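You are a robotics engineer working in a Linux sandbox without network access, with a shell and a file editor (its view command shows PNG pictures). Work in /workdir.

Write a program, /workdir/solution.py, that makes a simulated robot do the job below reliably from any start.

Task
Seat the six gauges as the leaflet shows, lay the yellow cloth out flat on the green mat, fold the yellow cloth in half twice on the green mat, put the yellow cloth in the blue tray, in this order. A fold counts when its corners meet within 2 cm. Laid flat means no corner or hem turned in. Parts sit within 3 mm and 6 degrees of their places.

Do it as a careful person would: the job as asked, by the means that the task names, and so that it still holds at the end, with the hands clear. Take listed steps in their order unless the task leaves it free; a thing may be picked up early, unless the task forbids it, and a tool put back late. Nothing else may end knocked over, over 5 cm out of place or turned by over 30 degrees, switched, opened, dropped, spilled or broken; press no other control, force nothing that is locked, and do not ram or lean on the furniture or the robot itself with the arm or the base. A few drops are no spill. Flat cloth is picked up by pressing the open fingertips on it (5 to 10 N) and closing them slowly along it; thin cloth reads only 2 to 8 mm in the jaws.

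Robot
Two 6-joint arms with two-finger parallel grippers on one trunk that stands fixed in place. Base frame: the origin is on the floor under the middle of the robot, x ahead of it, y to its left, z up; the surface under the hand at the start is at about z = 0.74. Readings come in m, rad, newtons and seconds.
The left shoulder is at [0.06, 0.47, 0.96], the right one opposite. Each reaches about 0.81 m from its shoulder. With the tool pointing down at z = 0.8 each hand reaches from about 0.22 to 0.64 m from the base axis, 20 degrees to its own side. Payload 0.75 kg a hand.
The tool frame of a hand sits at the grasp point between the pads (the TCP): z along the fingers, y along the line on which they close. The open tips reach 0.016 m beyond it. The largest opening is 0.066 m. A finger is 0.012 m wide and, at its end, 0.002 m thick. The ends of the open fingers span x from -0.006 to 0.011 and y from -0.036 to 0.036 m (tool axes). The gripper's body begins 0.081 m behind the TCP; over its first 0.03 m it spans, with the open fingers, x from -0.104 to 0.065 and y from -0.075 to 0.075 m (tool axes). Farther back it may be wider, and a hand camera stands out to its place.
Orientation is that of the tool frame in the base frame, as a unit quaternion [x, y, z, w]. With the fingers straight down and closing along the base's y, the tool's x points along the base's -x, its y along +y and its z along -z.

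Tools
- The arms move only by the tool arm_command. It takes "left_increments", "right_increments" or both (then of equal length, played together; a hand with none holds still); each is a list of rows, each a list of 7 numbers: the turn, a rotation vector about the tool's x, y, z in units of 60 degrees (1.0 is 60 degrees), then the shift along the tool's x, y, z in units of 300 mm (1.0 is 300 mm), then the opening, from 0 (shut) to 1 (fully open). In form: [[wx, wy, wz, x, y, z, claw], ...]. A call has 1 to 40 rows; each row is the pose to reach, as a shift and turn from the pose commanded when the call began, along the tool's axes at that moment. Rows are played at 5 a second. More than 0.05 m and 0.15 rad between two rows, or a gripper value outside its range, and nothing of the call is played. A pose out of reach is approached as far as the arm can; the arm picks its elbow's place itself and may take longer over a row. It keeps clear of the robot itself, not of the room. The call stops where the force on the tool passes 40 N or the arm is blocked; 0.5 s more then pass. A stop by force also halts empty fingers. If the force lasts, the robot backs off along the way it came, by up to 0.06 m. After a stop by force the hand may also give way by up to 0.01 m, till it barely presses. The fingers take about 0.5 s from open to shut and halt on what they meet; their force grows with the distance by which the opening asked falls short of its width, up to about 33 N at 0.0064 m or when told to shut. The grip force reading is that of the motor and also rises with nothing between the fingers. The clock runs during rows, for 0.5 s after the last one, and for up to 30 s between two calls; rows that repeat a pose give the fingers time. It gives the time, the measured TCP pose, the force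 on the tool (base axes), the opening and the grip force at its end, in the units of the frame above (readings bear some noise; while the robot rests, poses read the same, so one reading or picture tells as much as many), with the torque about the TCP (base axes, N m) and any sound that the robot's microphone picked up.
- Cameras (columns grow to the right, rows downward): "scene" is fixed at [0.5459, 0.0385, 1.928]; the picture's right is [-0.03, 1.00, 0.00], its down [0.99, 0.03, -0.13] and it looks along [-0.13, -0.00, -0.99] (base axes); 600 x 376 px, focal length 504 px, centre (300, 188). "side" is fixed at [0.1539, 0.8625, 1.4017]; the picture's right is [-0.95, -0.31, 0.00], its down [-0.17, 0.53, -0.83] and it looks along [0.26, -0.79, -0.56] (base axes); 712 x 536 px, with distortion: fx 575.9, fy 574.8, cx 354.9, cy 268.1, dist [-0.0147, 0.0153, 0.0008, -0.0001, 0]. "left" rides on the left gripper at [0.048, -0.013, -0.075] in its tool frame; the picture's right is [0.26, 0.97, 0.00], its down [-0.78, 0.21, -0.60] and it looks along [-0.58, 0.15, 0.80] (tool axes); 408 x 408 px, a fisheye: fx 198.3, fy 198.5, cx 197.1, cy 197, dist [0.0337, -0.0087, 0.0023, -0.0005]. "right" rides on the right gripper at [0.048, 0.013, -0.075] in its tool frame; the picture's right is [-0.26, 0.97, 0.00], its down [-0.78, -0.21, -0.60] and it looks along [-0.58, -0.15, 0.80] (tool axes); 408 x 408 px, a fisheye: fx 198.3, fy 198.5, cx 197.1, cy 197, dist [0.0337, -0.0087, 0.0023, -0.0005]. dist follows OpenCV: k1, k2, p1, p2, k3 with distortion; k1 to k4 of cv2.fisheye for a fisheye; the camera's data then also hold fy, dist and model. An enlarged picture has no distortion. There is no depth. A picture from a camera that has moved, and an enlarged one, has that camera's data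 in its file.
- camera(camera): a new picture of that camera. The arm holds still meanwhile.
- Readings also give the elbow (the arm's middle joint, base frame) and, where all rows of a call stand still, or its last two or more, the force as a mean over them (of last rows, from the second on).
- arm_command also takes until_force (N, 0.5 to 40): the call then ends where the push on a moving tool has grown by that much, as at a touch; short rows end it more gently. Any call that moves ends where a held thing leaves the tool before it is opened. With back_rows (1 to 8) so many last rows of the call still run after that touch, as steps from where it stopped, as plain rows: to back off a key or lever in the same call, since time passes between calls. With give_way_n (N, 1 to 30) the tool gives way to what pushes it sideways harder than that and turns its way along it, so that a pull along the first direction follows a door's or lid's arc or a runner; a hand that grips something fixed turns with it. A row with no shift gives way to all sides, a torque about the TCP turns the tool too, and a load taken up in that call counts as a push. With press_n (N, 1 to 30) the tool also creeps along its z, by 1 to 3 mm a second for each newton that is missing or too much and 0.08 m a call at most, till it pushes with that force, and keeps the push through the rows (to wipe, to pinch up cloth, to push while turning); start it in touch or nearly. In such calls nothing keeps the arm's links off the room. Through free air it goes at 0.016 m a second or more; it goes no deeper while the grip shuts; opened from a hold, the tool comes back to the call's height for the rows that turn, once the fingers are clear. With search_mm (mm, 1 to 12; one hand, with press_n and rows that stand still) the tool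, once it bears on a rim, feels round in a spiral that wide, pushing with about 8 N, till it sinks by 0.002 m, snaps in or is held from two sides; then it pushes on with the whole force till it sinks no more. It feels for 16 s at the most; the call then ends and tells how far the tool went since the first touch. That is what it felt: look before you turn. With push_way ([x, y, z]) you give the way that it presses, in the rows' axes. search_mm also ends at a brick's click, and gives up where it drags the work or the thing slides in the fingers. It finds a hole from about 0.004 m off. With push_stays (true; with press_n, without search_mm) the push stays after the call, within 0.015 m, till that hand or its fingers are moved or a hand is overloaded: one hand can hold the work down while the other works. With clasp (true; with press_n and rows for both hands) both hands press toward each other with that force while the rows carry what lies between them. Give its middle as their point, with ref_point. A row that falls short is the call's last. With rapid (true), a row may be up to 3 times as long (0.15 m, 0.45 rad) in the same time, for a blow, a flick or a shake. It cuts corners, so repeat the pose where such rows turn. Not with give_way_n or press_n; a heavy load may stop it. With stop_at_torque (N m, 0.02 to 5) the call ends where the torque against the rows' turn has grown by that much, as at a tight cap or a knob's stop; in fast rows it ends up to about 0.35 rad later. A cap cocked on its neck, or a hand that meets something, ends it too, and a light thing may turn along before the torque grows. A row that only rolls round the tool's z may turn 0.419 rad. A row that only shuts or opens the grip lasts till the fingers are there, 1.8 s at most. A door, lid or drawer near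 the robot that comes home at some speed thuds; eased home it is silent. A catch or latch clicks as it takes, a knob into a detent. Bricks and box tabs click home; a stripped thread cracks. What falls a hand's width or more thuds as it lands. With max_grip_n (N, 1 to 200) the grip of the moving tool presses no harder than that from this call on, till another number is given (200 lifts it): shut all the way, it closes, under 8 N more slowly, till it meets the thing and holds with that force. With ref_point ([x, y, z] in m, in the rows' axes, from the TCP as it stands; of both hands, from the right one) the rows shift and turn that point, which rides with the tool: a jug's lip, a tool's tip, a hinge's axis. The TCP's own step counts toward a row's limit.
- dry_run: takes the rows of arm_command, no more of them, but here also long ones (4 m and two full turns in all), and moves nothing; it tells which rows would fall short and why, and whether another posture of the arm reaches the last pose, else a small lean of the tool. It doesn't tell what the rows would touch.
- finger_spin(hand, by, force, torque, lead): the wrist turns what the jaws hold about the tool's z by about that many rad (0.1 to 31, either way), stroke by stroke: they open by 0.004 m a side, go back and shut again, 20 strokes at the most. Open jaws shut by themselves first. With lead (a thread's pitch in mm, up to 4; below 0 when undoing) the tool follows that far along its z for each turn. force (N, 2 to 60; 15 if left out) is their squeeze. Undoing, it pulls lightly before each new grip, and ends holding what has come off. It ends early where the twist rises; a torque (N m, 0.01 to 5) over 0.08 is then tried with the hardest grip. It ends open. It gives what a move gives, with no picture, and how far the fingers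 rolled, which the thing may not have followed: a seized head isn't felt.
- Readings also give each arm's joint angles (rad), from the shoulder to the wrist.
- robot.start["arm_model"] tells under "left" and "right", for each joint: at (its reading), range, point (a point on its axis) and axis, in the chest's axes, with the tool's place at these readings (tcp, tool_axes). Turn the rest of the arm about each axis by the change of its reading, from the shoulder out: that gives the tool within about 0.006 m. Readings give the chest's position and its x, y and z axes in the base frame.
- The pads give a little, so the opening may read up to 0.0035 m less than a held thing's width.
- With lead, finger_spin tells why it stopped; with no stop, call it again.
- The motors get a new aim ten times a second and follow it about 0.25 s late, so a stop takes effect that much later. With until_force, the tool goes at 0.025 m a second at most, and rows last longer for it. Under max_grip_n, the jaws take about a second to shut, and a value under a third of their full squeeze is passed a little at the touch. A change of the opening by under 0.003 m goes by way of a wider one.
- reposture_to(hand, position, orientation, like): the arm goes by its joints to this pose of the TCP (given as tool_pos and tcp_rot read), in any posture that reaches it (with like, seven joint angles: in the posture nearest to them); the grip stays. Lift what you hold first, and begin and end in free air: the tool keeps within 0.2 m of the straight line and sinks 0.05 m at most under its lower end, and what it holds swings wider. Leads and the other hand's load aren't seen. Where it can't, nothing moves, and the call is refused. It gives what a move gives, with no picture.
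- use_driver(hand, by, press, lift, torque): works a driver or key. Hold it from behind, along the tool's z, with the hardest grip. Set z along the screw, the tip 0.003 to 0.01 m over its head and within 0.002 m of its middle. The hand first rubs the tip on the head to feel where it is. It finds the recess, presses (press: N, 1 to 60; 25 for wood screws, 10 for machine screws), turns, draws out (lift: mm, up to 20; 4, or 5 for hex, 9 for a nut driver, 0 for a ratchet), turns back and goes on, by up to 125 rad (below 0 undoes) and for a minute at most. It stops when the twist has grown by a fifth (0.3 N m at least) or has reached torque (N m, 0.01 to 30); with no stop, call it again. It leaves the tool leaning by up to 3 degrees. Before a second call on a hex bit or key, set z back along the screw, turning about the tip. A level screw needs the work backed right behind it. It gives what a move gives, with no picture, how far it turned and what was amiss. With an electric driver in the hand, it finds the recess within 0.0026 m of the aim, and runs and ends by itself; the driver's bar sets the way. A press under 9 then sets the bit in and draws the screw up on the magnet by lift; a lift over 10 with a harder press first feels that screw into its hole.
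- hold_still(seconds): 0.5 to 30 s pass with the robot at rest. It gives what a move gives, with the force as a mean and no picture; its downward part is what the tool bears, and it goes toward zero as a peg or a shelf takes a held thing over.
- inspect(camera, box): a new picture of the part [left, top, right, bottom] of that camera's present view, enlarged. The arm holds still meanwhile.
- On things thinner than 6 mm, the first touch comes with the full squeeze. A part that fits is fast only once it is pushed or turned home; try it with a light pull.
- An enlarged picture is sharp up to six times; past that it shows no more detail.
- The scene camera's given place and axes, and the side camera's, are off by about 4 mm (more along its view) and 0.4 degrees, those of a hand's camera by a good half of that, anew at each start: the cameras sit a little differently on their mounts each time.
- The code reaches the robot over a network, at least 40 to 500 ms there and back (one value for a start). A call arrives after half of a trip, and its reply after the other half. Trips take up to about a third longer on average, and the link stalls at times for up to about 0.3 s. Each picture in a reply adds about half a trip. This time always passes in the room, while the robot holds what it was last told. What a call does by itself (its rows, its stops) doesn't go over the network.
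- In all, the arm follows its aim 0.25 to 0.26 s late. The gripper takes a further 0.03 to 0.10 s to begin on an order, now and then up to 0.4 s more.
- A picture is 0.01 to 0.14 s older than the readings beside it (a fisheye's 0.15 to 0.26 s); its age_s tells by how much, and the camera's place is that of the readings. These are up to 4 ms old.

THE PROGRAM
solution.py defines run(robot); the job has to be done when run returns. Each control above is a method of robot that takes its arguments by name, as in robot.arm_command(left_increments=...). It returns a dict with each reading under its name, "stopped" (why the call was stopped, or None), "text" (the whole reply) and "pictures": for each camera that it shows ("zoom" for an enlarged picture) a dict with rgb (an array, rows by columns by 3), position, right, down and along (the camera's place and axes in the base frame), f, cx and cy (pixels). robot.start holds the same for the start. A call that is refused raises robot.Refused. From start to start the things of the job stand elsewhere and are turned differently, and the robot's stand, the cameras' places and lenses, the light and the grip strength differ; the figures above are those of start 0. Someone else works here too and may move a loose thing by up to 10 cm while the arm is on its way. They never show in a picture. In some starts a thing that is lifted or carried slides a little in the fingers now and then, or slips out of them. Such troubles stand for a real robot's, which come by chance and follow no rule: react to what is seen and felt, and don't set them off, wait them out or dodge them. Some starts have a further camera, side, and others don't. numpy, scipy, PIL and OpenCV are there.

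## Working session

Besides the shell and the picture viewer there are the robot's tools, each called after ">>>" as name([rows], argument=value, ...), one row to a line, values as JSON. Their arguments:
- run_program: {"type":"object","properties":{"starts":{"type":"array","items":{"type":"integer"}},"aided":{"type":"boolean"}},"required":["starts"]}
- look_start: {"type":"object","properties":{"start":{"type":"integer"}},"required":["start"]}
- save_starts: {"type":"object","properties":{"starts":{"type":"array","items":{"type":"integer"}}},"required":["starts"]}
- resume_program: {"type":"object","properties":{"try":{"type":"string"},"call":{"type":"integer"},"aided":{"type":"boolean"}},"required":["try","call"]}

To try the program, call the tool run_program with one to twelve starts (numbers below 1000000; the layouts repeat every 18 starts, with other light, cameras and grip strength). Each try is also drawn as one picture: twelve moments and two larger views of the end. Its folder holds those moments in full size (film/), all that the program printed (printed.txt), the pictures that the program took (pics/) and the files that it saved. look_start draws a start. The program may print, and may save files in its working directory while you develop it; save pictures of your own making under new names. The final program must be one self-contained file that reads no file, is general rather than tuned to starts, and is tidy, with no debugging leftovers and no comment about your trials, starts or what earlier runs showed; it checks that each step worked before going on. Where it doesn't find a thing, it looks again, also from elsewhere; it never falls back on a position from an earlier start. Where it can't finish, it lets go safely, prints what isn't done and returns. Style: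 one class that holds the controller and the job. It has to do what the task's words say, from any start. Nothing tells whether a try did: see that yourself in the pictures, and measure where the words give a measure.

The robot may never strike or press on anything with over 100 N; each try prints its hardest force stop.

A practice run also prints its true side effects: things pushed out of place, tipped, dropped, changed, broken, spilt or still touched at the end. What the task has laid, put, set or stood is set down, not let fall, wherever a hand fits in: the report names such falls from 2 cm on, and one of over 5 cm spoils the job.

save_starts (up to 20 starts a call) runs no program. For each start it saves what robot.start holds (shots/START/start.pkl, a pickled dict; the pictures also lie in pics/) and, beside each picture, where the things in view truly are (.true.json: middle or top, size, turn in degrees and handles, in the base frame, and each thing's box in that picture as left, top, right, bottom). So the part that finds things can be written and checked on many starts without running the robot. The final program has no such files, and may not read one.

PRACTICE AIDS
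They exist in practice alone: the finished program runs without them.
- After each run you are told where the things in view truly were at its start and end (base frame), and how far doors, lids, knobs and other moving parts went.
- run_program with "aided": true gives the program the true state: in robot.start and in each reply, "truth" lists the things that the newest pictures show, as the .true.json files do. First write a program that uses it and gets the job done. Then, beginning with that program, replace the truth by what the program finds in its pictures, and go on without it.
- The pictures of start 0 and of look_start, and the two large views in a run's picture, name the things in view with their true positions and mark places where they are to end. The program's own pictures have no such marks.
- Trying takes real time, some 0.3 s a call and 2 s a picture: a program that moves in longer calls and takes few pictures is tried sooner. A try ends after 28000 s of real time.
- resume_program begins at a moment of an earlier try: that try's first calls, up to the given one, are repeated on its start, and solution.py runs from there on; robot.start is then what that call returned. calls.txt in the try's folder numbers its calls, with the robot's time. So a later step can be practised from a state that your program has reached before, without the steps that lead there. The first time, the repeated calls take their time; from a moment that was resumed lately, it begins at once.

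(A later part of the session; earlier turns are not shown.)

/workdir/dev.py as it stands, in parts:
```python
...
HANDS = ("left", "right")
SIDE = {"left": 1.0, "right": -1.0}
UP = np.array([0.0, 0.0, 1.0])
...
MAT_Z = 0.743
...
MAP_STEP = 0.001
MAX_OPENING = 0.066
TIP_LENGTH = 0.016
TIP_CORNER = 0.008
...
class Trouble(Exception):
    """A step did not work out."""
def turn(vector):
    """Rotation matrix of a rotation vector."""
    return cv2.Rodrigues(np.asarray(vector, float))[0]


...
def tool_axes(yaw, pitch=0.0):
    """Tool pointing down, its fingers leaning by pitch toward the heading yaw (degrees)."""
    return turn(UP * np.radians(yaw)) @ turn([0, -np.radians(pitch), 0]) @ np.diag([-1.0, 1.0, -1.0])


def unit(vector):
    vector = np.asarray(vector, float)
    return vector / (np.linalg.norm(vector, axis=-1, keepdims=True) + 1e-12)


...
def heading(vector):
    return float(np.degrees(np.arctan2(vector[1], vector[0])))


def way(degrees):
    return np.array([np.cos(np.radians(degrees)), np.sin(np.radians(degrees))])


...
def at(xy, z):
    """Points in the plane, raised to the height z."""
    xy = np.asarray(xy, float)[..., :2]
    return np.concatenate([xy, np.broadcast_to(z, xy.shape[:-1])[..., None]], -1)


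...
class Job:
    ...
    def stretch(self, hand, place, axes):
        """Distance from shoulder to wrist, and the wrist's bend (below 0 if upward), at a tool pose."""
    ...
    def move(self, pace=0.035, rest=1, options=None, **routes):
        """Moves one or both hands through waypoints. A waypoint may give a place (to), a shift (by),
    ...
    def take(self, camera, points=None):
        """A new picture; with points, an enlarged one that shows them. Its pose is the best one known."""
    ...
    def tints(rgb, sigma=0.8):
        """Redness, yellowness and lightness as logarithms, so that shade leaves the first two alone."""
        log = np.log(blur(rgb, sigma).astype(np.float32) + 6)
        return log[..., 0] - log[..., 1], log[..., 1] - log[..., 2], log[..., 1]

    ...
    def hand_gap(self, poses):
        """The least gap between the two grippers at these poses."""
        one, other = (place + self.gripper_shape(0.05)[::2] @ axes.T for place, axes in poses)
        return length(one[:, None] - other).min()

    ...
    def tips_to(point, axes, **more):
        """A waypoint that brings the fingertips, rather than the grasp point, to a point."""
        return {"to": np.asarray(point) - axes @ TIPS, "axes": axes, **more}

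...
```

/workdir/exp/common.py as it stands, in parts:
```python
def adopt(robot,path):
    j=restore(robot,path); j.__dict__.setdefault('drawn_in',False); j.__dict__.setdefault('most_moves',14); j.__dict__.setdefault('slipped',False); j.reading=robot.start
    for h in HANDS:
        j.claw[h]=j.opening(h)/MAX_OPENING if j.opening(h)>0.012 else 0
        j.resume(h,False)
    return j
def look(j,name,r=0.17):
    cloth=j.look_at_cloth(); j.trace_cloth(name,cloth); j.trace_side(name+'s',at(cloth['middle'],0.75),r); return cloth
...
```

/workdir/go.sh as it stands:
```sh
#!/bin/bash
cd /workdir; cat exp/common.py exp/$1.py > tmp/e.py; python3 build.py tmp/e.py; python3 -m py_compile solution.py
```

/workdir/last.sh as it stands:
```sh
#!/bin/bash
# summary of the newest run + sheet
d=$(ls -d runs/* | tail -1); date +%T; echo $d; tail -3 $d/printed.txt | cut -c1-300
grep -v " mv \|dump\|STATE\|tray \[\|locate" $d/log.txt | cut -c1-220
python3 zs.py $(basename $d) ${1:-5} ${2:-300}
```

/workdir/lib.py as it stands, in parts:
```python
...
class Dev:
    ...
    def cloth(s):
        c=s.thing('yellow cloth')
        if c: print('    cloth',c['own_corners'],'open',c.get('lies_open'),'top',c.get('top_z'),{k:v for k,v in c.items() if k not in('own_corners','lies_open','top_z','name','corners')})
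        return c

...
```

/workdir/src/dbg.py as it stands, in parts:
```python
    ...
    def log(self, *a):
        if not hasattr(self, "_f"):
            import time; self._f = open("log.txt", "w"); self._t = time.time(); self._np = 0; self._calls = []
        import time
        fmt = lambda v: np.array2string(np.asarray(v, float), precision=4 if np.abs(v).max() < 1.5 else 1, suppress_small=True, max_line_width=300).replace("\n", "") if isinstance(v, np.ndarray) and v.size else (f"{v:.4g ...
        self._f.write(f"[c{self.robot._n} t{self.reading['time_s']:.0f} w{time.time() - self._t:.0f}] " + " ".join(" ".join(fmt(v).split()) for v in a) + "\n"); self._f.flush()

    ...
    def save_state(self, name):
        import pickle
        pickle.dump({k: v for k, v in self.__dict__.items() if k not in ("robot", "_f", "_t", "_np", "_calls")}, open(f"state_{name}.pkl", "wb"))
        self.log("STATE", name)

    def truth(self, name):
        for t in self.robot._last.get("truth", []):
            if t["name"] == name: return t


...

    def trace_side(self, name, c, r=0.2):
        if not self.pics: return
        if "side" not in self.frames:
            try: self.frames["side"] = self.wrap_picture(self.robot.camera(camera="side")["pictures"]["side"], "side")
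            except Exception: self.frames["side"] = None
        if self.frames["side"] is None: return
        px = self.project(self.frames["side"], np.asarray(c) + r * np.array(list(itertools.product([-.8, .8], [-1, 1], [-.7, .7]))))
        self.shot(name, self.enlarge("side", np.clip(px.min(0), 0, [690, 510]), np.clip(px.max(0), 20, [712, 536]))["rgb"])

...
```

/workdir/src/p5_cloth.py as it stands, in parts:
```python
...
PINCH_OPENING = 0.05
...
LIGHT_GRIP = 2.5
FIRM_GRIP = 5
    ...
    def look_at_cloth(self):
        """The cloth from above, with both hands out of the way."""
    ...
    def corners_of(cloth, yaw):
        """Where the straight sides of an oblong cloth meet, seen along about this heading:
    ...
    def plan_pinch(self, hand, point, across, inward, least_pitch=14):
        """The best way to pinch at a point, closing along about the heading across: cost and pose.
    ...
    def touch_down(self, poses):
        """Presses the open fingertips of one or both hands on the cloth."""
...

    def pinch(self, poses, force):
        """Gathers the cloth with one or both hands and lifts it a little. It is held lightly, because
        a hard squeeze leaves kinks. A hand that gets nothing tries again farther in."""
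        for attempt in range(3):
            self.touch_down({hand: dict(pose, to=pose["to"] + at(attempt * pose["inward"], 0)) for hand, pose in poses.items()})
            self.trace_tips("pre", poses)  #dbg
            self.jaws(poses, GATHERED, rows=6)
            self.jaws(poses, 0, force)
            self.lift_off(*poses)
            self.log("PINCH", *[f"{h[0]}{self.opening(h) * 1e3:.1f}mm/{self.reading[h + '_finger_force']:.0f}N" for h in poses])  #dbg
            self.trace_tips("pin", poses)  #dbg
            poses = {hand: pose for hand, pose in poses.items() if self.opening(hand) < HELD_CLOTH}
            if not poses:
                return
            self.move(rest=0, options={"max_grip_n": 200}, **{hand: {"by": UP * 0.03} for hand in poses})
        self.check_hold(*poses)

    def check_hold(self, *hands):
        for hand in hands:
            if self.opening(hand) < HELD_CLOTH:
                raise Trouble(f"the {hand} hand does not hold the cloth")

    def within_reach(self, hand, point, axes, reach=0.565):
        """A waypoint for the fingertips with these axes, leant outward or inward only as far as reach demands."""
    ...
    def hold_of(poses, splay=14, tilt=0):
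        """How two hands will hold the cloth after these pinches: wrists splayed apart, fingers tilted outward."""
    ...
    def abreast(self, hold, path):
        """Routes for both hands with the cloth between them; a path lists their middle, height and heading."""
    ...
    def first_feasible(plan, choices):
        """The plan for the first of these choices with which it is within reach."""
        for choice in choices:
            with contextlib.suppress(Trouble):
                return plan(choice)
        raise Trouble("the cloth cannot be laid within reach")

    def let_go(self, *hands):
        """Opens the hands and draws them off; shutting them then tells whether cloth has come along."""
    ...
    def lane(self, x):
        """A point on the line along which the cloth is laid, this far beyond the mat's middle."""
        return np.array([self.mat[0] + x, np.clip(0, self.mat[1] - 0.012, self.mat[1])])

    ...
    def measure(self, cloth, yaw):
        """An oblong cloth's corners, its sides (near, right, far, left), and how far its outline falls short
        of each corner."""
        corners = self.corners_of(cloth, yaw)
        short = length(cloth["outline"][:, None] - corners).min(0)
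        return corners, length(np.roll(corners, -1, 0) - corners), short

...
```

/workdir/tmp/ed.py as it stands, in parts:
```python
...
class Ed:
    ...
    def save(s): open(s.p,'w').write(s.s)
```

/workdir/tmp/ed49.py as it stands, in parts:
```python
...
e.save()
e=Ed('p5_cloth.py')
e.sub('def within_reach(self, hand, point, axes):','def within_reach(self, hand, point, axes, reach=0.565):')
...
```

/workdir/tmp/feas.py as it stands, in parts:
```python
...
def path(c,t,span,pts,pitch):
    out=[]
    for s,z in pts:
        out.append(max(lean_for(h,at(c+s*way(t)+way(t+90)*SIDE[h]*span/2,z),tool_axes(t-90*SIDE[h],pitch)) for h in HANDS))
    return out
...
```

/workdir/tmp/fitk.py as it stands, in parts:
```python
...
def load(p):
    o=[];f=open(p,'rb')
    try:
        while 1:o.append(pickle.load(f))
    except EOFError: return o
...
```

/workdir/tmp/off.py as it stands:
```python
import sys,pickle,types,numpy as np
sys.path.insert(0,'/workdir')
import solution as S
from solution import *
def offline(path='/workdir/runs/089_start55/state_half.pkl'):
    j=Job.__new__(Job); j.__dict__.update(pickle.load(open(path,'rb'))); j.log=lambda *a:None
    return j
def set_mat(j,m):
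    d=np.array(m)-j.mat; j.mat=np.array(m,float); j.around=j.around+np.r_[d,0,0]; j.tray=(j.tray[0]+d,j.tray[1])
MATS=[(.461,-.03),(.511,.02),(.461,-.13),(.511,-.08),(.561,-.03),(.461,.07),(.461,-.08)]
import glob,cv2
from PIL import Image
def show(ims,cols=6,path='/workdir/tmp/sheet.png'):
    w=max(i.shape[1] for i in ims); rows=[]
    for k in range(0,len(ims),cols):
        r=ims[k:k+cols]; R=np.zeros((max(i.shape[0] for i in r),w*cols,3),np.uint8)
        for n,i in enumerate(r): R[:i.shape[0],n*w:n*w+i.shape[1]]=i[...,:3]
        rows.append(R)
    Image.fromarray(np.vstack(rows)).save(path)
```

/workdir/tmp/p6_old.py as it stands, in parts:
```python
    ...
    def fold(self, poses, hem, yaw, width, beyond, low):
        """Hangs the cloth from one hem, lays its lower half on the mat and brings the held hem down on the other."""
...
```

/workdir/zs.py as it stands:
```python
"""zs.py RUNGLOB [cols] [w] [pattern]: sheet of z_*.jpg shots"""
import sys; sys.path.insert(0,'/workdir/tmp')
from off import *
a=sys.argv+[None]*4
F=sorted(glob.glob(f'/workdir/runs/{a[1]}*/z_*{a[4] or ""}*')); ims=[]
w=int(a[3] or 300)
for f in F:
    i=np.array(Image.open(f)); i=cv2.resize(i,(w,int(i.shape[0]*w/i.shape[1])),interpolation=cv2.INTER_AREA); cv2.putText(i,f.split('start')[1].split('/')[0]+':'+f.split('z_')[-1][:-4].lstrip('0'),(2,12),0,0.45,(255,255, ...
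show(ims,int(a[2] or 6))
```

```bash
cd /workdir && sed -n '/c35 /,/c58 /p' runs/112_start55/log.txt | cut -c1-170; grep -n "def locate" -A48 src/p2_see.py; ls runs/112_start55/pics | sed -n 30,50p | tr '\n' ' '
```

```text
[c35 t584 w76] K before 0.53 [-158, -186, 1] [-157, -172, 3] [-133, 123, 1] [-165, 110, 1]
[c36 t590 w78] mv 16 l:[0.344,-0.002,0.797] e[3.6,0.1,3.7] F[1,-4,6] w35.6 g0.1
[c37 t590 w79] locate left 0.53 [ 0.5638 -0.4207 -0.464 ] [ 0.3429 -0.0928 0.0654]
[c38 t592 w81] mv 4 l:[0.341,-0.002,0.765] e[-0.0,0.1,1.6] F[-6,14,7] w35.6 g0.1
[c39 t594 w84] mv 5 l:[0.342,-0.004,0.764] e[0.8,-1.7,1.2] F[-6,13,12] w35.6 g0.0 {'press_n': 6.5, 'push_way': [0.4383711467886389, 0.0, 0.8987940462982682]}
[c41 t597 w91] mv 8 l:[0.343,-0.006,0.764] e[1.8,-4.6,1.2] F[-4,12,8] w3.3 g0.0 {'max_grip_n': 200}
[c42 t599 w94] mv 3 l:[0.343,-0.007,0.764] e[1.8,-4.7,1.1] F[-1,5,8] w0.0 g15.7 {'max_grip_n': 2.5}
[c43 t600 w96] mv 4 l:[0.34,-0.001,0.781] e[-0.7,0.9,-7.2] F[7,-17,-9] w0.0 g15.1
[c43 t600 w96] PINCH l0.0mm/15N
[c45 t602 w98] mv 1 l:[0.341,-0.001,0.818] e[0.6,0.6,-0.1] F[0,2,-8] w0.0 g15.4 {'max_grip_n': 200}
[c46 t604 w99] mv 9 l:[0.342,-0.003,0.795] e[-1.5,-1.2,1.9] F[0,-2,4] w36.0 g0.1
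[c47 t604 w100] locate left 0.49 [ 0.2236 -0.4735 -0.2864] [ 0.2346 -0.0853 0.0419]
[c48 t606 w102] mv 4 l:[0.346,-0.0,0.765] e[2.0,1.4,1.3] F[-7,15,7] w36.3 g0.2
[c49 t608 w106] mv 5 l:[0.347,-0.003,0.764] e[3.6,-1.3,0.9] F[-8,16,12] w35.6 g0.2 {'press_n': 6.5, 'push_way': [0.4383711467886389, 0.0, 0.8987940462982682]}
[c51 t611 w114] mv 8 l:[0.35,-0.003,0.764] e[6.0,-1.7,1.2] F[1,1,1] w5.9 g4.7 {'max_grip_n': 200} stopped in row 8 (left hand): the held thing left the tool; the commande
[c52 t612 w116] mv 4 l:[0.35,-0.003,0.765] e[0.0,-0.1,0.2] F[0,1,1] w5.6 g4.0 {'max_grip_n': 200} stopped in row 1 (left hand): the held thing left the tool; the commande
[c53 t613 w118] mv 4 l:[0.351,-0.004,0.765] e[1.4,-0.2,0.6] F[-2,3,0] w5.6 g4.4 {'max_grip_n': 200} stopped in row 3 (left hand): the held thing left the tool; the comman
[c54 t615 w122] mv 4 l:[0.353,-0.006,0.768] e[2.1,-2.1,2.2] F[0,1,0] w5.3 g4.7 {'max_grip_n': 200} stopped in row 4 (left hand): the held thing left the tool; the command
[c55 t617 w125] mv 3 l:[0.355,-0.006,0.768] e[1.8,-0.2,1.0] F[-5,11,3] w5.9 g3.5 {'max_grip_n': 2.5}
[c56 t618 w128] mv 4 l:[0.356,-0.006,0.795] e[2.3,0.1,2.0] F[4,-7,-8] w5.9 g3.9
[c56 t618 w128] PINCH l5.9mm/4N
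[c58 t618 w130] K N 0.48 [-163, -179, 1] [-160, -163, 3] [-161, 93, 1] [-182, 74, 1]
274:    def locate(self, hand, picture=None, rough=False):
275-        """A hand camera's picture with its measured pose; the measurement also calibrates the arm."""
276-        picture = picture or self.take(hand)
277-        place, axes, likeness, covariance = self.match_map(picture, rough)
278-        picture["located"] = bool(likeness > (0.5 if rough else 0.3))
279-        self.log("locate", hand, round(likeness, 2), (place - picture["place"]) * 1e3, np.degrees(turn_of(axes.T @ picture["axes"])))  #dbg
280-        if picture["located"]:
281-            picture.update(place=place, axes=axes)
282-            tool = self.tool_pose(hand, picture)
283-            carry = np.kron(np.eye(2), axes.T)
284-            carry[:3, 3:] = np.cross(axes, tool[0] - place).T
285-            noise = carry @ covariance @ carry.T + np.diag(np.repeat([0.0006, 0.002], 3) ** 2)
286-            for _ in range(1 + rough):
287-                self.learn_pose(hand, picture["joints"], *tool, noise * (1 + rough))
288-        return picture
289-
290-    def find_fingertips(self, hand, picture):
291-        """Corrects the hand camera's place on the gripper by where it sees the open fingers' tips."""
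292-        place, axes = self.tool_pose(hand, picture)
293-        tips = np.array([[TIP_CORNER, side * self.opening(hand) / 2, TIP_LENGTH - 0.001] for side in (-1, 1)])
294-        light = picture["rgb"].max(-1).astype(np.float32)
295-        found = []
296-        for tip in tips:
297-            guess, ahead = self.project(picture, place + (tip + [[0, 0, 0], [0.005, -0.1 * tip[1], 0]]) @ axes.T)
298-            pixels = guess + np.moveaxis(np.indices((145, 145)), 0, -1) * 0.25 - 18
299-            values = cv2.remap(light, pixels.astype(np.float32), None, cv2.INTER_CUBIC)
300-            dark, bright = np.percentile(values, [8, 70])
301-            if bright < dark + 40:
302-                return
303-            finger = pixels[largest_blob(values < (dark + bright) / 2)]
304-            found.append(finger[np.argmax(finger @ unit(ahead - guess))])
305-
306-        def misses(shift):
307-            moved = dict(picture, place=place + axes @ (self.mount[hand]["place"] + shift))
308-            return np.r_[(self.project(moved, place + tips @ axes.T) - found).ravel(), shift / 0.004]
309-
310-        fit = optimize.least_squares(misses, np.zeros(3), x_scale=0.001)
311-        self.log("tips", hand, fit.x * 1e3, fit.fun)  #dbg
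312-        if np.abs(fit.fun[:4]).max() < 2.5 and length(fit.x) < 0.012:
313-            self.mount[hand]["shift"] = fit.x
314-
315-    def calibrate(self):
316-        """Looks at the bench from several poses with both hands to learn their errors."""
317-        views = [(-0.1, 0.14, 0.99, 0, 0), (-0.12, 0.3, 0.93, 25, 0), (0.04, 0.25, 0.94, -10, 25), (-0.1, 0.17, 0.92, -25, 15)]
318-        located = dict.fromkeys(HANDS, 0)
319-        for x, y, z, yaw, pitch in views:
320-            routes = {}
321-            for hand in HANDS:
322-                place = at(self.mat + [x, y * SIDE[hand]], z)
371_scene.png 373_left.json 373_left.png 376_zoom.json 376_zoom.png 380_zoom.json 380_zoom.png 383_left.json 383_left.png 386_zoom.json 386_zoom.png 394_zoom.json 394_zoom.png 395_scene.json 395_scene.png 398_right.json 398_right.png 401_zoom.json 401_zoom.png 405_scene.json 405_scene.png 
```

```bash
cd /workdir && grep -n "TIP_CORNER =" src/*.py; cat runs/112_start55/pics/376_zoom.json | head -c 700; echo; cat > tmp/k5.py <<'EOF'
from off import *
import json
d=json.load(open('/workdir/runs/112_start55/pics/376_zoom.json')); im=np.array(Image.open('/workdir/runs/112_start55/pics/376_zoom.png'))[...,:3]
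print(im.shape)
R=np.array([d['right'],d['down'],d['along']]); P=np.array(d['position']); z=P[2]-(0.091*np.cos(np.radians(26))-0.037*np.sin(np.radians(26)))
xs=np.arange(-0.03,0.04,0.0002)+P[0]+0.07; ys=np.arange(-0.06,0.06,0.0002)+P[1]+0.013
X,Y=np.meshgrid(xs,ys,indexing='ij'); q=(np.stack([X,Y,np.full_like(X,z)],-1)-P)@R.T
o=cv2.remap(im,(d['f']*q[...,0]/q[...,2]+d['cx']).astype(np.float32),(d['f']*q[...,1]/q[...,2]+d['cy']).astype(np.float32),1)
o[::25,::5]=(255,0,0)
show([o,cv2.resize(im,(600,int(600*im.shape[0]/im.shape[1])))[:400]],2)
EOF
cd tmp; python3 k5.py
```

```text
src/p0_head.py:29:TIP_CORNER = 0.008
{"position": [0.2688, -0.0208, 0.811], "right": [-0.3415, 0.9261, -0.1602], "down": [0.4138, 0.3011, 0.8592], "along": [0.8439, 0.227, -0.4861], "f": 214.0, "cx": 162.8, "cy": 312.3, "age_s": 0.245}
(408, 408, 3)
```

View /workdir/tmp/sheet.png

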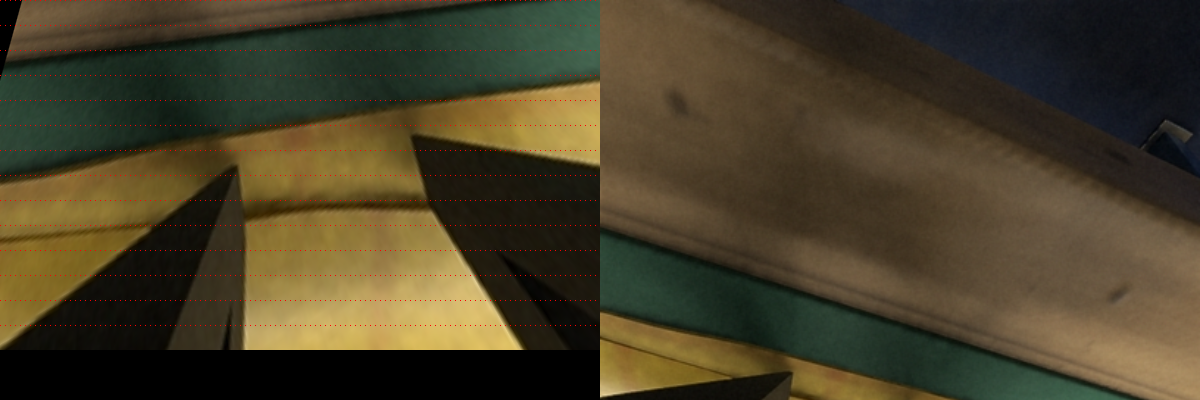

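```bash
cd /workdir && sed -n '/c59 /,/c77 /p' runs/112_start55/log.txt | cut -c1-190
```

```text
[c59 t620 w133] mv 3 l:[0.356,-0.008,0.779] e[2.4,-2.0,3.2] F[-3,5,5] w5.9 g4.0
[c60 t624 w141] mv 18 r:[0.487,-0.007,0.789] e[0.4,-1.8,-4.3] F[-10,-7,4] w32.3 g0.1
[c61 t624 w142] locate right 0.21 [ 0.2 -0.4 1.9] [ 0.3562 -0.3576 -0.0631]
[c62 t626 w146] mv 4 r:[0.489,-0.005,0.766] e[2.4,0.1,2.7] F[-13,-13,6] w32.3 g0.1
[c63 t628 w149] mv 5 r:[0.49,-0.003,0.764] e[3.7,2.4,0.8] F[-20,-18,12] w32.7 g0.8 {'press_n': 6.5, 'push_way': [0.4383711467886389, 0.0, 0.8987940462982682]}
[c65 t631 w156] mv 10 r:[0.477,-0.005,0.764] e[5.3,1.5,1.0] F[21,17,-3] w3.6 g0.0 {'max_grip_n': 200}
[c66 t633 w160] mv 3 r:[0.477,-0.005,0.764] e[4.5,1.2,0.8] F[20,15,0] w2.0 g2.5 {'max_grip_n': 2.5}
[c67 t634 w164] mv 4 r:[0.47,-0.007,0.777] e[-2.0,-0.5,-11.5] F[16,14,-7] w2.0 g3.5
[c67 t634 w164] A 2
[c68 t634 w165] K A 0.46 [-160, -179, 1] [-148, -163, 3] [-159, 91, 1] [-183, 71, 1]
[c70 t638 w174] mv 11 l:[0.346,-0.002,0.921] e[0.9,-0.6,2.8] F[3,-8,-6] w5.9 g3.4 r:[0.466,-0.007,0.919] e[-1.1,1.3,1.7] F[-4,-2,-8] w2.0 g3.3
[c71 t638 w175] K up 0.12 [-167, -26, 8] [-150, -41, 27] [-150, 3, 29] [-164, -32, 36]
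[c73 t642 w188] mv 17 l:[0.321,0.032,0.912] e[0.9,-0.7,1.9] F[-11,12,0] w5.6 g3.5 r:[0.315,-0.089,0.912] e[0.5,1.7,2.2] F[8,13,-4] w2.0 g2.7
[c74 t642 w189] K turned 0.11 [-177, 13, 4] [-197, -9, 20] [-163, -5, 19] [-189, 11, 28]
[c75 t646 w201] mv 15 l:[0.492,0.035,0.771] e[-0.8,-2.1,1.7] F[-14,9,6] w5.3 g3.3 r:[0.494,-0.092,0.774] e[-0.7,1.9,4.1] F[-20,-11,5] w2.0 g3.0
[c75 t646 w201] open 0.0053 0.002
[c76 t648 w204] mv 3 l:[0.494,0.034,0.77] e[0.3,-3.1,0.9] F[-21,12,6] w16.5 g0.0 r:[0.495,-0.092,0.774] e[-0.2,1.6,3.8] F[-15,-8,4] w16.2 g0.1 {'max_grip_n': 200}
[c77 t650 w207] mv 5 l:[0.488,0.037,0.768] e[-1.5,-0.8,-2.0] F[24,-13,-8] w33.0 g0.2 r:[0.494,-0.085,0.776] e[-0.9,0.9,2.8] F[-23,-15,3] w33.0 g0.0
```

```bash
cd /workdir && cat > tmp/k6.py <<'EOF'
from off import *
j=offline('/workdir/runs/099_start55/state_half.pkl')
def best(N,A,nh,ah):
    out=[]
    for dy in (0,):
      for ap in range(0,44,2):
        a=j.tips_to(at(A,MAT_Z),tool_axes(0,ap))
        if j.stretch(ah,a['to'],a['axes'])[0]<0.575: break
      else: return 'noA'
      for npi in range(24,46,4):
        n=j.tips_to(at(N,MAT_Z),tool_axes(0,npi))
        d=j.stretch(nh,n['to'],n['axes'])[0]
        n2=j.tips_to(at(N,MAT_Z),tool_axes(180,-npi))
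        out.append(f"{npi}:{d:.3f}/{j.hand_gap([(p['to'],p['axes']) for p in (a,n)])*1e3:.0f}/{j.hand_gap([(p['to'],p['axes']) for p in (a,n2)])*1e3:.0f}")
    return f'ap{ap} '+' '.join(out[::2])
for m in MATS:
  x=max(m[0]-0.18,0.33)
  for y in (m[1]-0.04,m[1]+0.04):
    ah='right' if y<0 else 'left'; nh='left' if y<0 else 'right'
    print(m,round(y,2),ah,best(np.array([x+0.008,y]),np.array([x+0.152-0.012,y]),nh,ah))
EOF
cd tmp; python3 k6.py
```

```text
(0.461, -0.03) -0.07 right ap0 24:0.573/43/53 32:0.566/65/67 40:0.560/87/81
(0.461, -0.03) 0.01 left ap20 24:0.517/27/38 32:0.509/26/50 40:0.503/28/60
(0.511, 0.02) -0.02 right ap16 24:0.527/26/48 32:0.519/33/59 40:0.513/41/66
(0.511, 0.02) 0.06 left ap4 24:0.564/35/50 32:0.556/57/64 40:0.551/79/77
(0.461, -0.13) -0.17 right ap0 24:0.669/43/53 32:0.662/65/67 40:0.657/87/81
(0.461, -0.13) -0.09 right ap0 24:0.592/43/53 32:0.585/65/67 40:0.580/87/81
(0.511, -0.08) -0.12 right ap0 24:0.621/43/53 32:0.614/65/67 40:0.609/87/81
(0.511, -0.08) -0.04 right ap10 24:0.546/26/47 32:0.537/47/60 40:0.532/62/72
(0.561, -0.03) -0.07 right ap14 24:0.592/25/47 32:0.583/38/59 40:0.575/48/69
(0.561, -0.03) 0.01 left ap34 24:0.538/16/12 32:0.527/20/24 40:0.519/9/37
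(0.461, 0.07) 0.03 left ap12 24:0.536/25/47 32:0.527/44/59 40:0.522/55/71
(0.461, 0.07) 0.11 left ap0 24:0.611/43/53 32:0.604/65/67 40:0.599/87/81
(0.461, -0.08) -0.12 right ap0 24:0.621/43/53 32:0.614/65/67 40:0.609/87/81
(0.461, -0.08) -0.04 right ap8 24:0.545/29/48 32:0.537/50/61 40:0.531/69/74
```

```bash
cd /workdir && cp src/p6_fold.py tmp/p6_flip_version.py && cat > src/p6_fold.py <<'EOF'
#BEGIN CONSTANTS
HEM_STEP = 0.007
LONG_REACH = 0.576
DRAPE_CURVE = ((0.17, 0.15, 0), (0.15, 0.118, 0), (0.08, 0.088, -10), (0.035, 0.045, -20), (0, 0.013, -30))
TRAY_CURVE = ((0.1, 0.27), (0.1, 0.215), (0.07, 0.175), (0.005, 0.115), (-0.05, 0.06), (-0.085, 0.022))
#END CONSTANTS
    # ---------------------------------------------------------------- folding the cloth and putting it away

    def half_line(self, cloth, near, far, inward):
        """The point of a side hem that halves it: at the middle stripe if that shows, else between its corners."""
        along, middle = unit(far - near), (near + far) / 2
        slides, depths = np.arange(-0.025, 0.0251, MAP_STEP), np.arange(-0.02, 0.045, MAP_STEP)
        points = middle + slides[:, None, None] * along + depths[:, None] * inward
        cells = np.moveaxis((points - cloth["origin"]) / MAP_STEP, -1, 0)
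        inside = ndimage.map_coordinates(cloth["mask"].astype(np.float32), cells, order=1)
        red = ndimage.map_coordinates(self.tints(cloth["image"])[0], cells, order=1)[:, (inside > 0.9).all(0)][:, 4:].mean(1)
        slide = slides[red.argmax()] if red.max() > np.median(red) + 0.025 else 0.0
        self.log("half", slide, red.max() - np.median(red))  #dbg
        return middle + slide * along + (depths[-1] - inside.sum(1).mean() * MAP_STEP) * inward

    @staticmethod
    def edge_near(cloth, point, outward):
        """Where the cloth's outline truly runs at about this point of one of its sides."""
        out, aside = ((cloth["outline"] - point) @ np.array([outward, [-outward[1], outward[0]]]).T).T
        near = (np.abs(aside) < 0.028) & (np.abs(out) < 0.04)
        return point + outward * (np.median(out[near]) if near.any() else 0)

    def drape(self, poses, crease, yaw, splay):
        """Lifts the cloth by two pinches, so that it hangs double, and lays it outward until its crease is at a place."""
        hold = self.hold_of(poses)

        def step(middle, height, facing, tilt):
            axes = {hand: turn([0, -np.radians(tilt), 0]) @ turn([-np.radians(splay) * SIDE[hand], 0, 0])
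                    @ tool_axes(heading(poses[hand]["axes"][:, 1]) - 90 - hold.yaw) for hand in HANDS}
            return self.abreast(hold._replace(span=0.98 * hold.span, axes=axes), [(middle, MAT_Z + height, facing)])

        start = crease - DRAPE_CURVE[0][0] * way(yaw)
        steps = [step(hold.middle + part * (start - hold.middle), 0.155, hold.yaw + turned * (yaw - hold.yaw), 0)
                 for part, turned in ((0.2, 0.08), (0.5, 0.35), (0.75, 0.7))]
        steps += [self.first_feasible(lambda tilt: step(crease - back * way(yaw), height, yaw, tilt), range(most, 21, 5))
                  for back, height, most in DRAPE_CURVE]
        self.trace_corners("before")  #dbg
        self.pinch(poses, LIGHT_GRIP, attempts=1)
        self.trace_corners("pinched")  #dbg
        self.move(pace=0.02, rest=4, **{hand: [step[hand][0] for step in steps[:4]] for hand in HANDS})
        self.check_hold(*HANDS)
        self.trace_corners("hanging")  #dbg
        self.move(pace=0.02, **{hand: [step[hand][0] for step in steps[4:]] for hand in HANDS})
        self.let_go(*HANDS)

    def fold_once(self, cloth):
        """Folds the flat cloth along its half line. The lower hem is left to stand out a little, as a hold for the next fold."""
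        corners, poses = self.corners_of(cloth, 0), {}
        across = unit(corners[0] + corners[3] - corners[1] - corners[2])
        for hand, near, far in zip(HANDS, corners[:2], corners[:1:-1]):
            inward = -SIDE[hand] * across
            point = self.half_line(cloth, near, far, inward) + 0.014 * inward + HEM_STEP / 2 * unit(near - far)
            poses[hand] = self.plan_pinch(hand, point, heading(across) - 90, heading(inward))[1]
        if not all(poses.values()):
            raise Trouble("the cloth's half line is out of reach")
        y = np.clip(-0.045, self.mat[1] - 0.04, self.mat[1] + 0.04)
        self.drape(poses, np.array([max(self.mat[0] - 0.05, 0.46), y]), min(0, 120 * (y + 0.03)), 14)

    def plan_edge_pinch(self, hand, point, yaw, least_pitch):
        """A pinch that closes along an edge which faces the robot, with the fingertips' lower corners at a point."""
        for aside, pitch in itertools.product((0, 4, 8), range(least_pitch, 43, 2)):
            axes = tool_axes(yaw - aside * SIDE[hand], pitch)
            place = at(point, MAT_Z) - axes @ [TIP_CORNER, 0, TIP_LENGTH]
            if self.stretch(hand, place, axes)[0] < LONG_REACH:
                return {"to": place, "axes": axes, "claw": PINCH_OPENING / MAX_OPENING}
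        raise Trouble("the middle of the folded cloth is out of reach")

    def fold_again(self, cloth):
        """Folds the strip across its middle: the left hand takes the lower hem, the right hand the crease."""
        corners = self.corners_of(cloth, 0)
        yaw = heading(corners[0] + corners[3] - corners[1] - corners[2]) - 90
        hem = self.edge_near(cloth, corners[:2].mean(0), -way(yaw))
        crease = self.edge_near(cloth, corners[2:].mean(0), way(yaw))
        poses = {"left": self.plan_edge_pinch("left", hem + 0.001 * way(yaw), yaw, 34),
                 "right": self.plan_edge_pinch("right", crease - 0.01 * way(yaw), yaw, 0)}
        self.log("GAP", self.hand_gap([(pose["to"], pose["axes"]) for pose in poses.values()]), *[round(np.degrees(np.arccos(-pose["axes"][2, 2]))) for pose in poses.values()])  #dbg
        if self.hand_gap([(pose["to"], pose["axes"]) for pose in poses.values()]) < 0.012:
            raise Trouble("the hands would come too close")
        self.drape(poses, np.array([max(self.mat[0] - 0.045, 0.465), np.clip(-0.055, self.mat[1] - 0.11, self.mat[1] + 0.11)]), 0, 26)

    def put_away(self, cloth):
        """Takes the folded cloth by its closed corner, with a finger at each side of it, and draws it down into the tray."""
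        tip, corner = self.corners_of(cloth, 0)[[0, 2]]
        middle, yaw = self.tray
        pose = self.within_reach("right", at(corner + 0.025 * unit(tip - corner), MAT_Z), tool_axes(heading(corner - tip)), LONG_REACH)
        lift = [self.within_reach("right", at(corner + part * (tip - corner), MAT_Z + height), pose["axes"])
                for part, height in ((0.3, 0.1), (0.6, 0.18), (0.8, 0.27))]
        lay = [self.within_reach("right", at(middle + far * way(yaw + 135), MAT_Z + height), tool_axes(yaw - 45)) for far, height in TRAY_CURVE]
        self.pinch({"right": dict(pose, claw=1.0)}, FIRM_GRIP, attempts=1)
        self.move(pace=0.025, right=lift)
        self.check_hold("right")
        self.trace_side("up", at(cloth["middle"], 0.9), 0.15)  #dbg
        self.move(pace=0.03, rest=4, right=lay[:2])
        self.check_hold("right")
        self.trace_corners("hanging")  #dbg
        self.move(pace=0.02, right=lay[2:])
        self.let_go("right")
EOF
cat > tmp/ed52.py <<'EOF'
import sys; sys.path.insert(0,'tmp'); from ed import Ed
e=Ed('p5_cloth.py')
e.sub('def pinch(self, poses, force):','def pinch(self, poses, force, attempts=3):')
e.sub('''        for attempt in range(3):
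            self.touch_down({hand: dict(pose, to=pose["to"] + at(attempt * pose["inward"], 0)) for hand, pose in poses.items()})
''','''        for attempt in range(attempts):
            if attempt:
                self.move(rest=0, options={"max_grip_n": 200}, **{hand: {"by": UP * 0.03} for hand in poses})
                poses = {hand: dict(pose, to=pose["to"] + at(pose["inward"], 0)) for hand, pose in poses.items()}
            self.touch_down(poses)
''')
e.sub('''                return
            self.move(rest=0, options={"max_grip_n": 200}, **{hand: {"by": UP * 0.03} for hand in poses})
        self.check_hold(*poses)''','''                return
        self.check_hold(*poses)''')
e.save()
EOF
python3 tmp/ed52.py; cat >> src/dbg.py <<'EOF'

    def trace_corners(self, name):
        if self.pics:
            self.take("scene"); t = self.truth("yellow cloth")
            if t: self.log("K", name, t["lies_open"], *[str(np.round((np.array(k) - at(self.mat, MAT_Z)) * 1e3).astype(int).tolist()) for k in t["own_corners"]])
EOF
cat > exp/e54.py <<'EOF'
def run(robot):
    import json
    j=adopt(robot,'/workdir/runs/'+json.load(open('/workdir/tmp/variant.json'))['state']); j.pics=True
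    j.fold_once(j.look_at_cloth())
    c=look(j,'h',0.17); corners(j,'half'); j.log(*j.measure(c,0)[1:]); j.save_state('half')
    j.fold_again(c)
    c=look(j,'q',0.12); corners(j,'quarter'); j.log(*j.measure(c,0)[1:]); j.save_state('quarter')
    j.put_away(c)
    c=look(j,'t',0.12); corners(j,'tray'); j.log(*j.measure(c,0)[1:]); j.save_state('tray')
EOF
echo '{"state":"078_start55/state_b1.pkl"}' > tmp/variant.json; ./go.sh e54; cat > tmp/k2.py <<'EOF'
from off import *
j=offline('/workdir/runs/099_start55/state_half.pkl'); j.pics=False
out=[]
d=lambda q:(round(heading(-q['axes'][:,0])),round(np.degrees(np.arccos(-q['axes'][2,2]))))
j.pinch=lambda p,f,attempts=1: out.append('P'+str([d(q) for q in p.values()]))
j.move=lambda **k: out.append('M'+str([round(np.degrees(np.arccos(-k[h][-1]['axes'][2,2]))) for h in HANDS if h in k]))
for n in ('check_hold','let_go','trace_side','flatten'): setattr(j,n,lambda *a,**k:None)
j.log=lambda *a: out.append(f'gap{a[1]*1e3:.0f}') if a[0]=='GAP' else None
j.half_line=lambda c,n,f,i:(n+f)/2; j.edge_near=lambda c,p,o:p
D=j.drape; last={}
def drape(p,c,y,s): last.update(c=c,y=y); D(p,c,y,s)
j.drape=drape
def rect(c,a,b,y=0): return np.array([c+s*a/2*way(y)+t*b/2*way(y+90) for s,t in ((-1,1),(-1,-1),(1,-1),(1,1))])
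for m in MATS:
  set_mat(j,m)
  for e,y in ((np.zeros(2),0),(np.array([0.01,0.008]),3),(np.array([0.01,-0.008]),-3)):
    for f,k in ((j.fold_once,lambda:rect(j.lane(max(-0.145,0.325-j.mat[0]))+[0.15,0]+e,.3,.3,y)),(j.fold_again,lambda:rect(last['c']-0.06*way(last['y'])+e,.152,.3,y+last['y'])),(j.put_away,lambda:rect(last['c']-[0.06,0]+e,.15,.15,y))):
      k=k(); j.corners_of=lambda c,y,k=k:k
      try: f({'middle':k.mean(0)})
      except Trouble as t: out.append('!!'+str(t))
      out.append('|')
    print(m,' '.join(out).replace(', ',',')); out.clear()
EOF
cd tmp; python3 k2.py
```

```text
Traceback (most recent call last):
  File "/workdir/tmp/k2.py", line 1, in <module>
    from off import *
  File "/workdir/tmp/off.py", line 3, in <module>
    import solution as S
  File "/workdir/solution.py", line 2001, in <module>
    def flip2(j,psi=0,curve=TURN_OVER_CURVE,inside=0.015,pitch=0,pace=0.02,depth=0.025,mid=False):
                            ^^^^^^^^^^^^^^^
NameError: name 'TURN_OVER_CURVE' is not defined
```

```bash
cd /workdir && cp exp/common.py tmp/common_old.py && python3 - <<'EOF'
import re
s=open('exp/common.py').read()
parts=re.split(r'(?m)^(?=def )',s)
keep=[p for p in parts if not p.startswith('def ') or p.split('(')[0][4:] in ('adopt','look','close_up','corners','true_corners','press_down')]
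open('exp/common.py','w').write(''.join(keep))
EOF
./go.sh e54; cd tmp; python3 k2.py
```

```text
(0.461, -0.03) P[(-92,14),(91,14)] M[14,14] M[30,33] | gap64 P[(-2,34),(-2,8)] M[26,26] M[44,39] | P[(-45,0)] M[14] M[0] M[7] |
(0.461, -0.03) P[(-86,14),(91,14)] M[14,14] M[30,33] | gap44 P[(1,34),(1,14)] M[26,26] M[44,39] | P[(-42,0)] M[16] M[0] M[7] |
(0.461, -0.03) P[(-91,14),(86,14)] M[14,14] M[30,33] | gap64 P[(-5,34),(-5,8)] M[26,26] M[44,39] | P[(-48,0)] M[14] M[0] M[7] |
(0.511, 0.02) P[(-91,14),(92,14)] M[14,14] M[31,32] | gap38 P[(0,34),(0,16)] M[26,26] M[45,39] | P[(-45,0)] M[14] M[9] M[22] |
(0.511, 0.02) P[(-85,14),(92,14)] M[14,14] M[31,32] | gap20 P[(3,34),(3,22)] M[26,26] M[45,39] | P[(-42,0)] M[16] M[9] M[22] |
(0.511, 0.02) P[(-90,14),(86,14)] M[14,14] M[31,32] | gap38 P[(-3,34),(-3,16)] M[26,26] M[45,39] | P[(-48,0)] M[14] M[9] M[22] |
(0.461, -0.13) P[(-88,23),(91,14)] M[14,14] M[29,28] | gap81 P[(-7,34),(-7,0)] M[26,26] M[44,39] | P[(-45,0)] M[14] M[0] M[8] |
(0.461, -0.13) P[(-88,20),(91,14)] M[14,14] M[32,33] | gap77 P[(-4,34),(-4,2)] M[26,26] M[44,39] | P[(-42,0)] M[16] M[0] M[8] |
(0.461, -0.13) P[(-93,32),(85,14)] M[14,14] M[29,28] | gap81 P[(-10,34),(-10,0)] M[26,26] M[44,39] | P[(-48,0)] M[14] M[0] M[8] |
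(0.511, -0.08) P[(-87,20),(89,14)] M[14,14] M[30,33] | gap64 P[(-2,34),(-2,8)] M[26,26] M[45,39] | P[(-45,0)] M[14] M[0] M[20] |
(0.511, -0.08) P[(-87,20),(94,14)] M[14,14] M[30,33] | gap44 P[(1,34),(1,14)] M[26,26] M[45,39] | P[(-42,0)] M[16] M[0] M[20] |
(0.511, -0.08) P[(-92,35),(88,14)] M[14,14] M[30,33] | gap64 P[(-5,34),(-5,8)] M[26,26] M[45,39] | P[(-48,0)] M[14] M[0] M[20] |
(0.561, -0.03) P[(-91,32),(91,14)] M[14,14] M[32,29] | gap20 P[(-2,34),(-2,22)] M[26,26] M[52,39] | P[(-45,1)] M[21] M[16] M[36] |
(0.561, -0.03) P[(-85,26),(91,29)] M[14,14] M[32,29] | gap16 P[(1,34),(1,28)] M[26,26] M[52,39] | P[(-42,5)] M[23] M[16] M[36] |
(0.561, -0.03) P[(-76,29),(85,14)] M[14,14] M[32,29] | gap20 P[(-5,34),(-5,22)] M[26,26] M[52,39] | P[(-48,1)] M[21] M[16] M[36] |
(0.461, 0.07) P[(-89,14),(89,14)] M[14,14] M[32,31] | gap11 !!the hands would come too close | P[(-45,5)] M[31] M[3] M[11] |
(0.461, 0.07) P[(-88,14),(93,14)] M[14,14] M[32,31] | gap14 P[(3,34),(7,40)] M[26,26] M[39,35] | P[(-42,0)] M[19] M[3] M[11] |
(0.461, 0.07) P[(-94,14),(88,14)] M[14,14] M[32,31] | gap11 !!the hands would come too close | P[(-48,5)] M[31] M[3] M[11] |
(0.461, -0.08) P[(-90,14),(92,14)] M[14,14] M[30,33] | gap64 P[(-2,34),(-2,8)] M[26,26] M[44,39] | P[(-45,0)] M[14] M[0] M[7] |
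(0.461, -0.08) P[(-84,14),(91,14)] M[14,14] M[30,33] | gap44 P[(1,34),(1,14)] M[26,26] M[44,39] | P[(-42,0)] M[16] M[0] M[7] |
(0.461, -0.08) P[(-95,17),(86,14)] M[14,14] M[30,33] | gap64 P[(-5,34),(-5,8)] M[26,26] M[44,39] | P[(-48,0)] M[14] M[0] M[7] |
```

>>> resume_program(try="078_start55", call=290, aided=true)

```text
start 55: the program ran to its end; ended at 664 s after 80 calls; force stops 0; side effects: none; picture: runs/114_start55/film.png
truly, at the start (base frame, m): green plug gauge middle [0.341, 0.231, 0.778], turned -74.0 degrees; orange plug gauge middle [0.33, 0.326, 0.778], turned -102.0 degrees; blue plug gauge middle [0.43, 0.564, 0.778], turned 67.0 degrees; black plug gauge middle [0.47, 0.445, 0.778], turned -1.0 degrees; small ring gauge middle [0.372, 0.417, 0.748], turned -155.0 degrees; large ring gauge middle [0.526, 0.507, 0.75], turned 5.0 degrees; yellow cloth middle [0.414, -0.378, 0.759], its own corners [[0.354, -0.329, 0.765], [0.393, -0.428, 0.742], [0.354, -0.422, 0.741], [0.449, -0.274, 0.741]], 19% lying open; green mat top [0.511, 0.02, 0.743], turned 90.0 degrees; cloth tray top [0.636, -0.315, 0.744], turned -90.0 degrees; gauge stand middle [0.586, 0.355, 0.762], turned -90.0 degrees; blue tray middle [0.636, -0.315, 0.755], turned -90.0 degrees
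truly, at the end (base frame, m): green plug gauge middle [0.614, 0.43, 0.792], turned 6.0 degrees; orange plug gauge middle [0.615, 0.382, 0.792], turned -141.0 degrees; blue plug gauge middle [0.616, 0.331, 0.792], turned 80.0 degrees; black plug gauge middle [0.617, 0.279, 0.792], turned -47.0 degrees; small ring gauge middle [0.56, 0.4, 0.778], turned -152.0 degrees; large ring gauge middle [0.561, 0.308, 0.78], turned -27.0 degrees; yellow cloth middle [0.637, -0.328, 0.757], its own corners [[0.559, -0.247, 0.746], [0.586, -0.296, 0.751], [0.612, -0.303, 0.745], [0.558, -0.253, 0.745]], 25% lying open; green mat top [0.511, 0.02, 0.743], turned 90.0 degrees; cloth tray top [0.636, -0.315, 0.744], turned -90.0 degrees
```

```bash
cd /workdir && ./last.sh 6
```

```text
08:53:16
runs/114_start55
[c3 t536 w1] half -0.005 0.05251
[c3 t536 w1] half -0.004 0.05384
[c4 t536 w1] K before 1 [136, -186, 3] [-138, -165, 1] [-144, 120, 1] [154, 108, 1]
[c15 t553 w21] PINCH l3.0mm/3N r3.0mm/3N
[c18 t553 w23] K pinched 0.86 [115, -191, 2] [-121, -174, 1] [-108, 120, 1] [146, 103, 1]
[c20 t559 w31] K hanging 0.11 [-202, -194, 16] [-217, -185, 42] [-224, 105, 28] [-205, 97, -1]
[c28 t573 w48] CLOTH h area 0.5214 rect [162. 304.] 0 mid [-0.1122 -0.0393]
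[c28 t573 w48] TRUE 0.53 0.76 gaps [ 29. 301. 294. 289. 286. 31.] z [1. 4. 2. 0.]
[c31 t573 w50] K half 0.53 [-180, -196, 1] [-153, -185, 4] [-161, 104, 2] [-191, 98, 0]
[c31 t573 w50] [0.3045 0.1495 0.2948 0.1634] [0.0111 0.0047 0.0005 0.0003]
[c31 t573 w50] GAP 0.03982 34 16
[c32 t573 w51] K before 0.53 [-180, -196, 1] [-153, -185, 4] [-161, 104, 2] [-191, 98, 0]
[c42 t594 w85] PINCH l2.6mm/4N r2.3mm/3N
[c45 t594 w87] K pinched 0.47 [-181, -177, 1] [-150, -162, 4] [-166, 85, 2] [-196, 80, -2]
[c47 t601 w101] K hanging 0.11 [-209, -2, 14] [-225, -58, 29] [-157, -85, 13] [-213, -11, 13]
[c55 t617 w123] CLOTH q area 0.253 rect [156.9 157.7] -3 mid [-0.1058 -0.0709]
[c55 t617 w123] TRUE 0.26 0.78 gaps [57. 95. 10. 39. 47. 85.] z [1. 8. 8. 2.]
[c57 t617 w124] K quarter 0.26 [-169, 4, 1] [-161, -52, 8] [-154, -90, 8] [-167, -6, 2]
[c57 t617 w124] [0.1568 0.1556 0.1465 0.1401] [0.0051 0.0066 0.0021 0.0009]
[c65 t639 w154] PINCH r4.0mm/5N
[c70 t647 w171] K hanging 0.11 [-7, -226, 82] [-11, -239, 138] [38, -260, 106] [-10, -229, 78]
[c78 t663 w191] CLOTH t area 0.224 rect [150.2 158.7] 1 mid [ 0.1277 -0.3385]
[c78 t663 w191] TRUE 0.25 0.782 gaps [56. 77. 6. 28. 52. 74.] z [3. 8. 2. 2.]
[c80 t663 w192] K tray 0.25 [51, -272, 3] [78, -321, 8] [104, -328, 2] [50, -278, 2]
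[c80 t663 w192] [0.1431 0.1284 0.1346 0.1465] [0.0069 0.0026 0.0067 0.0031]
```

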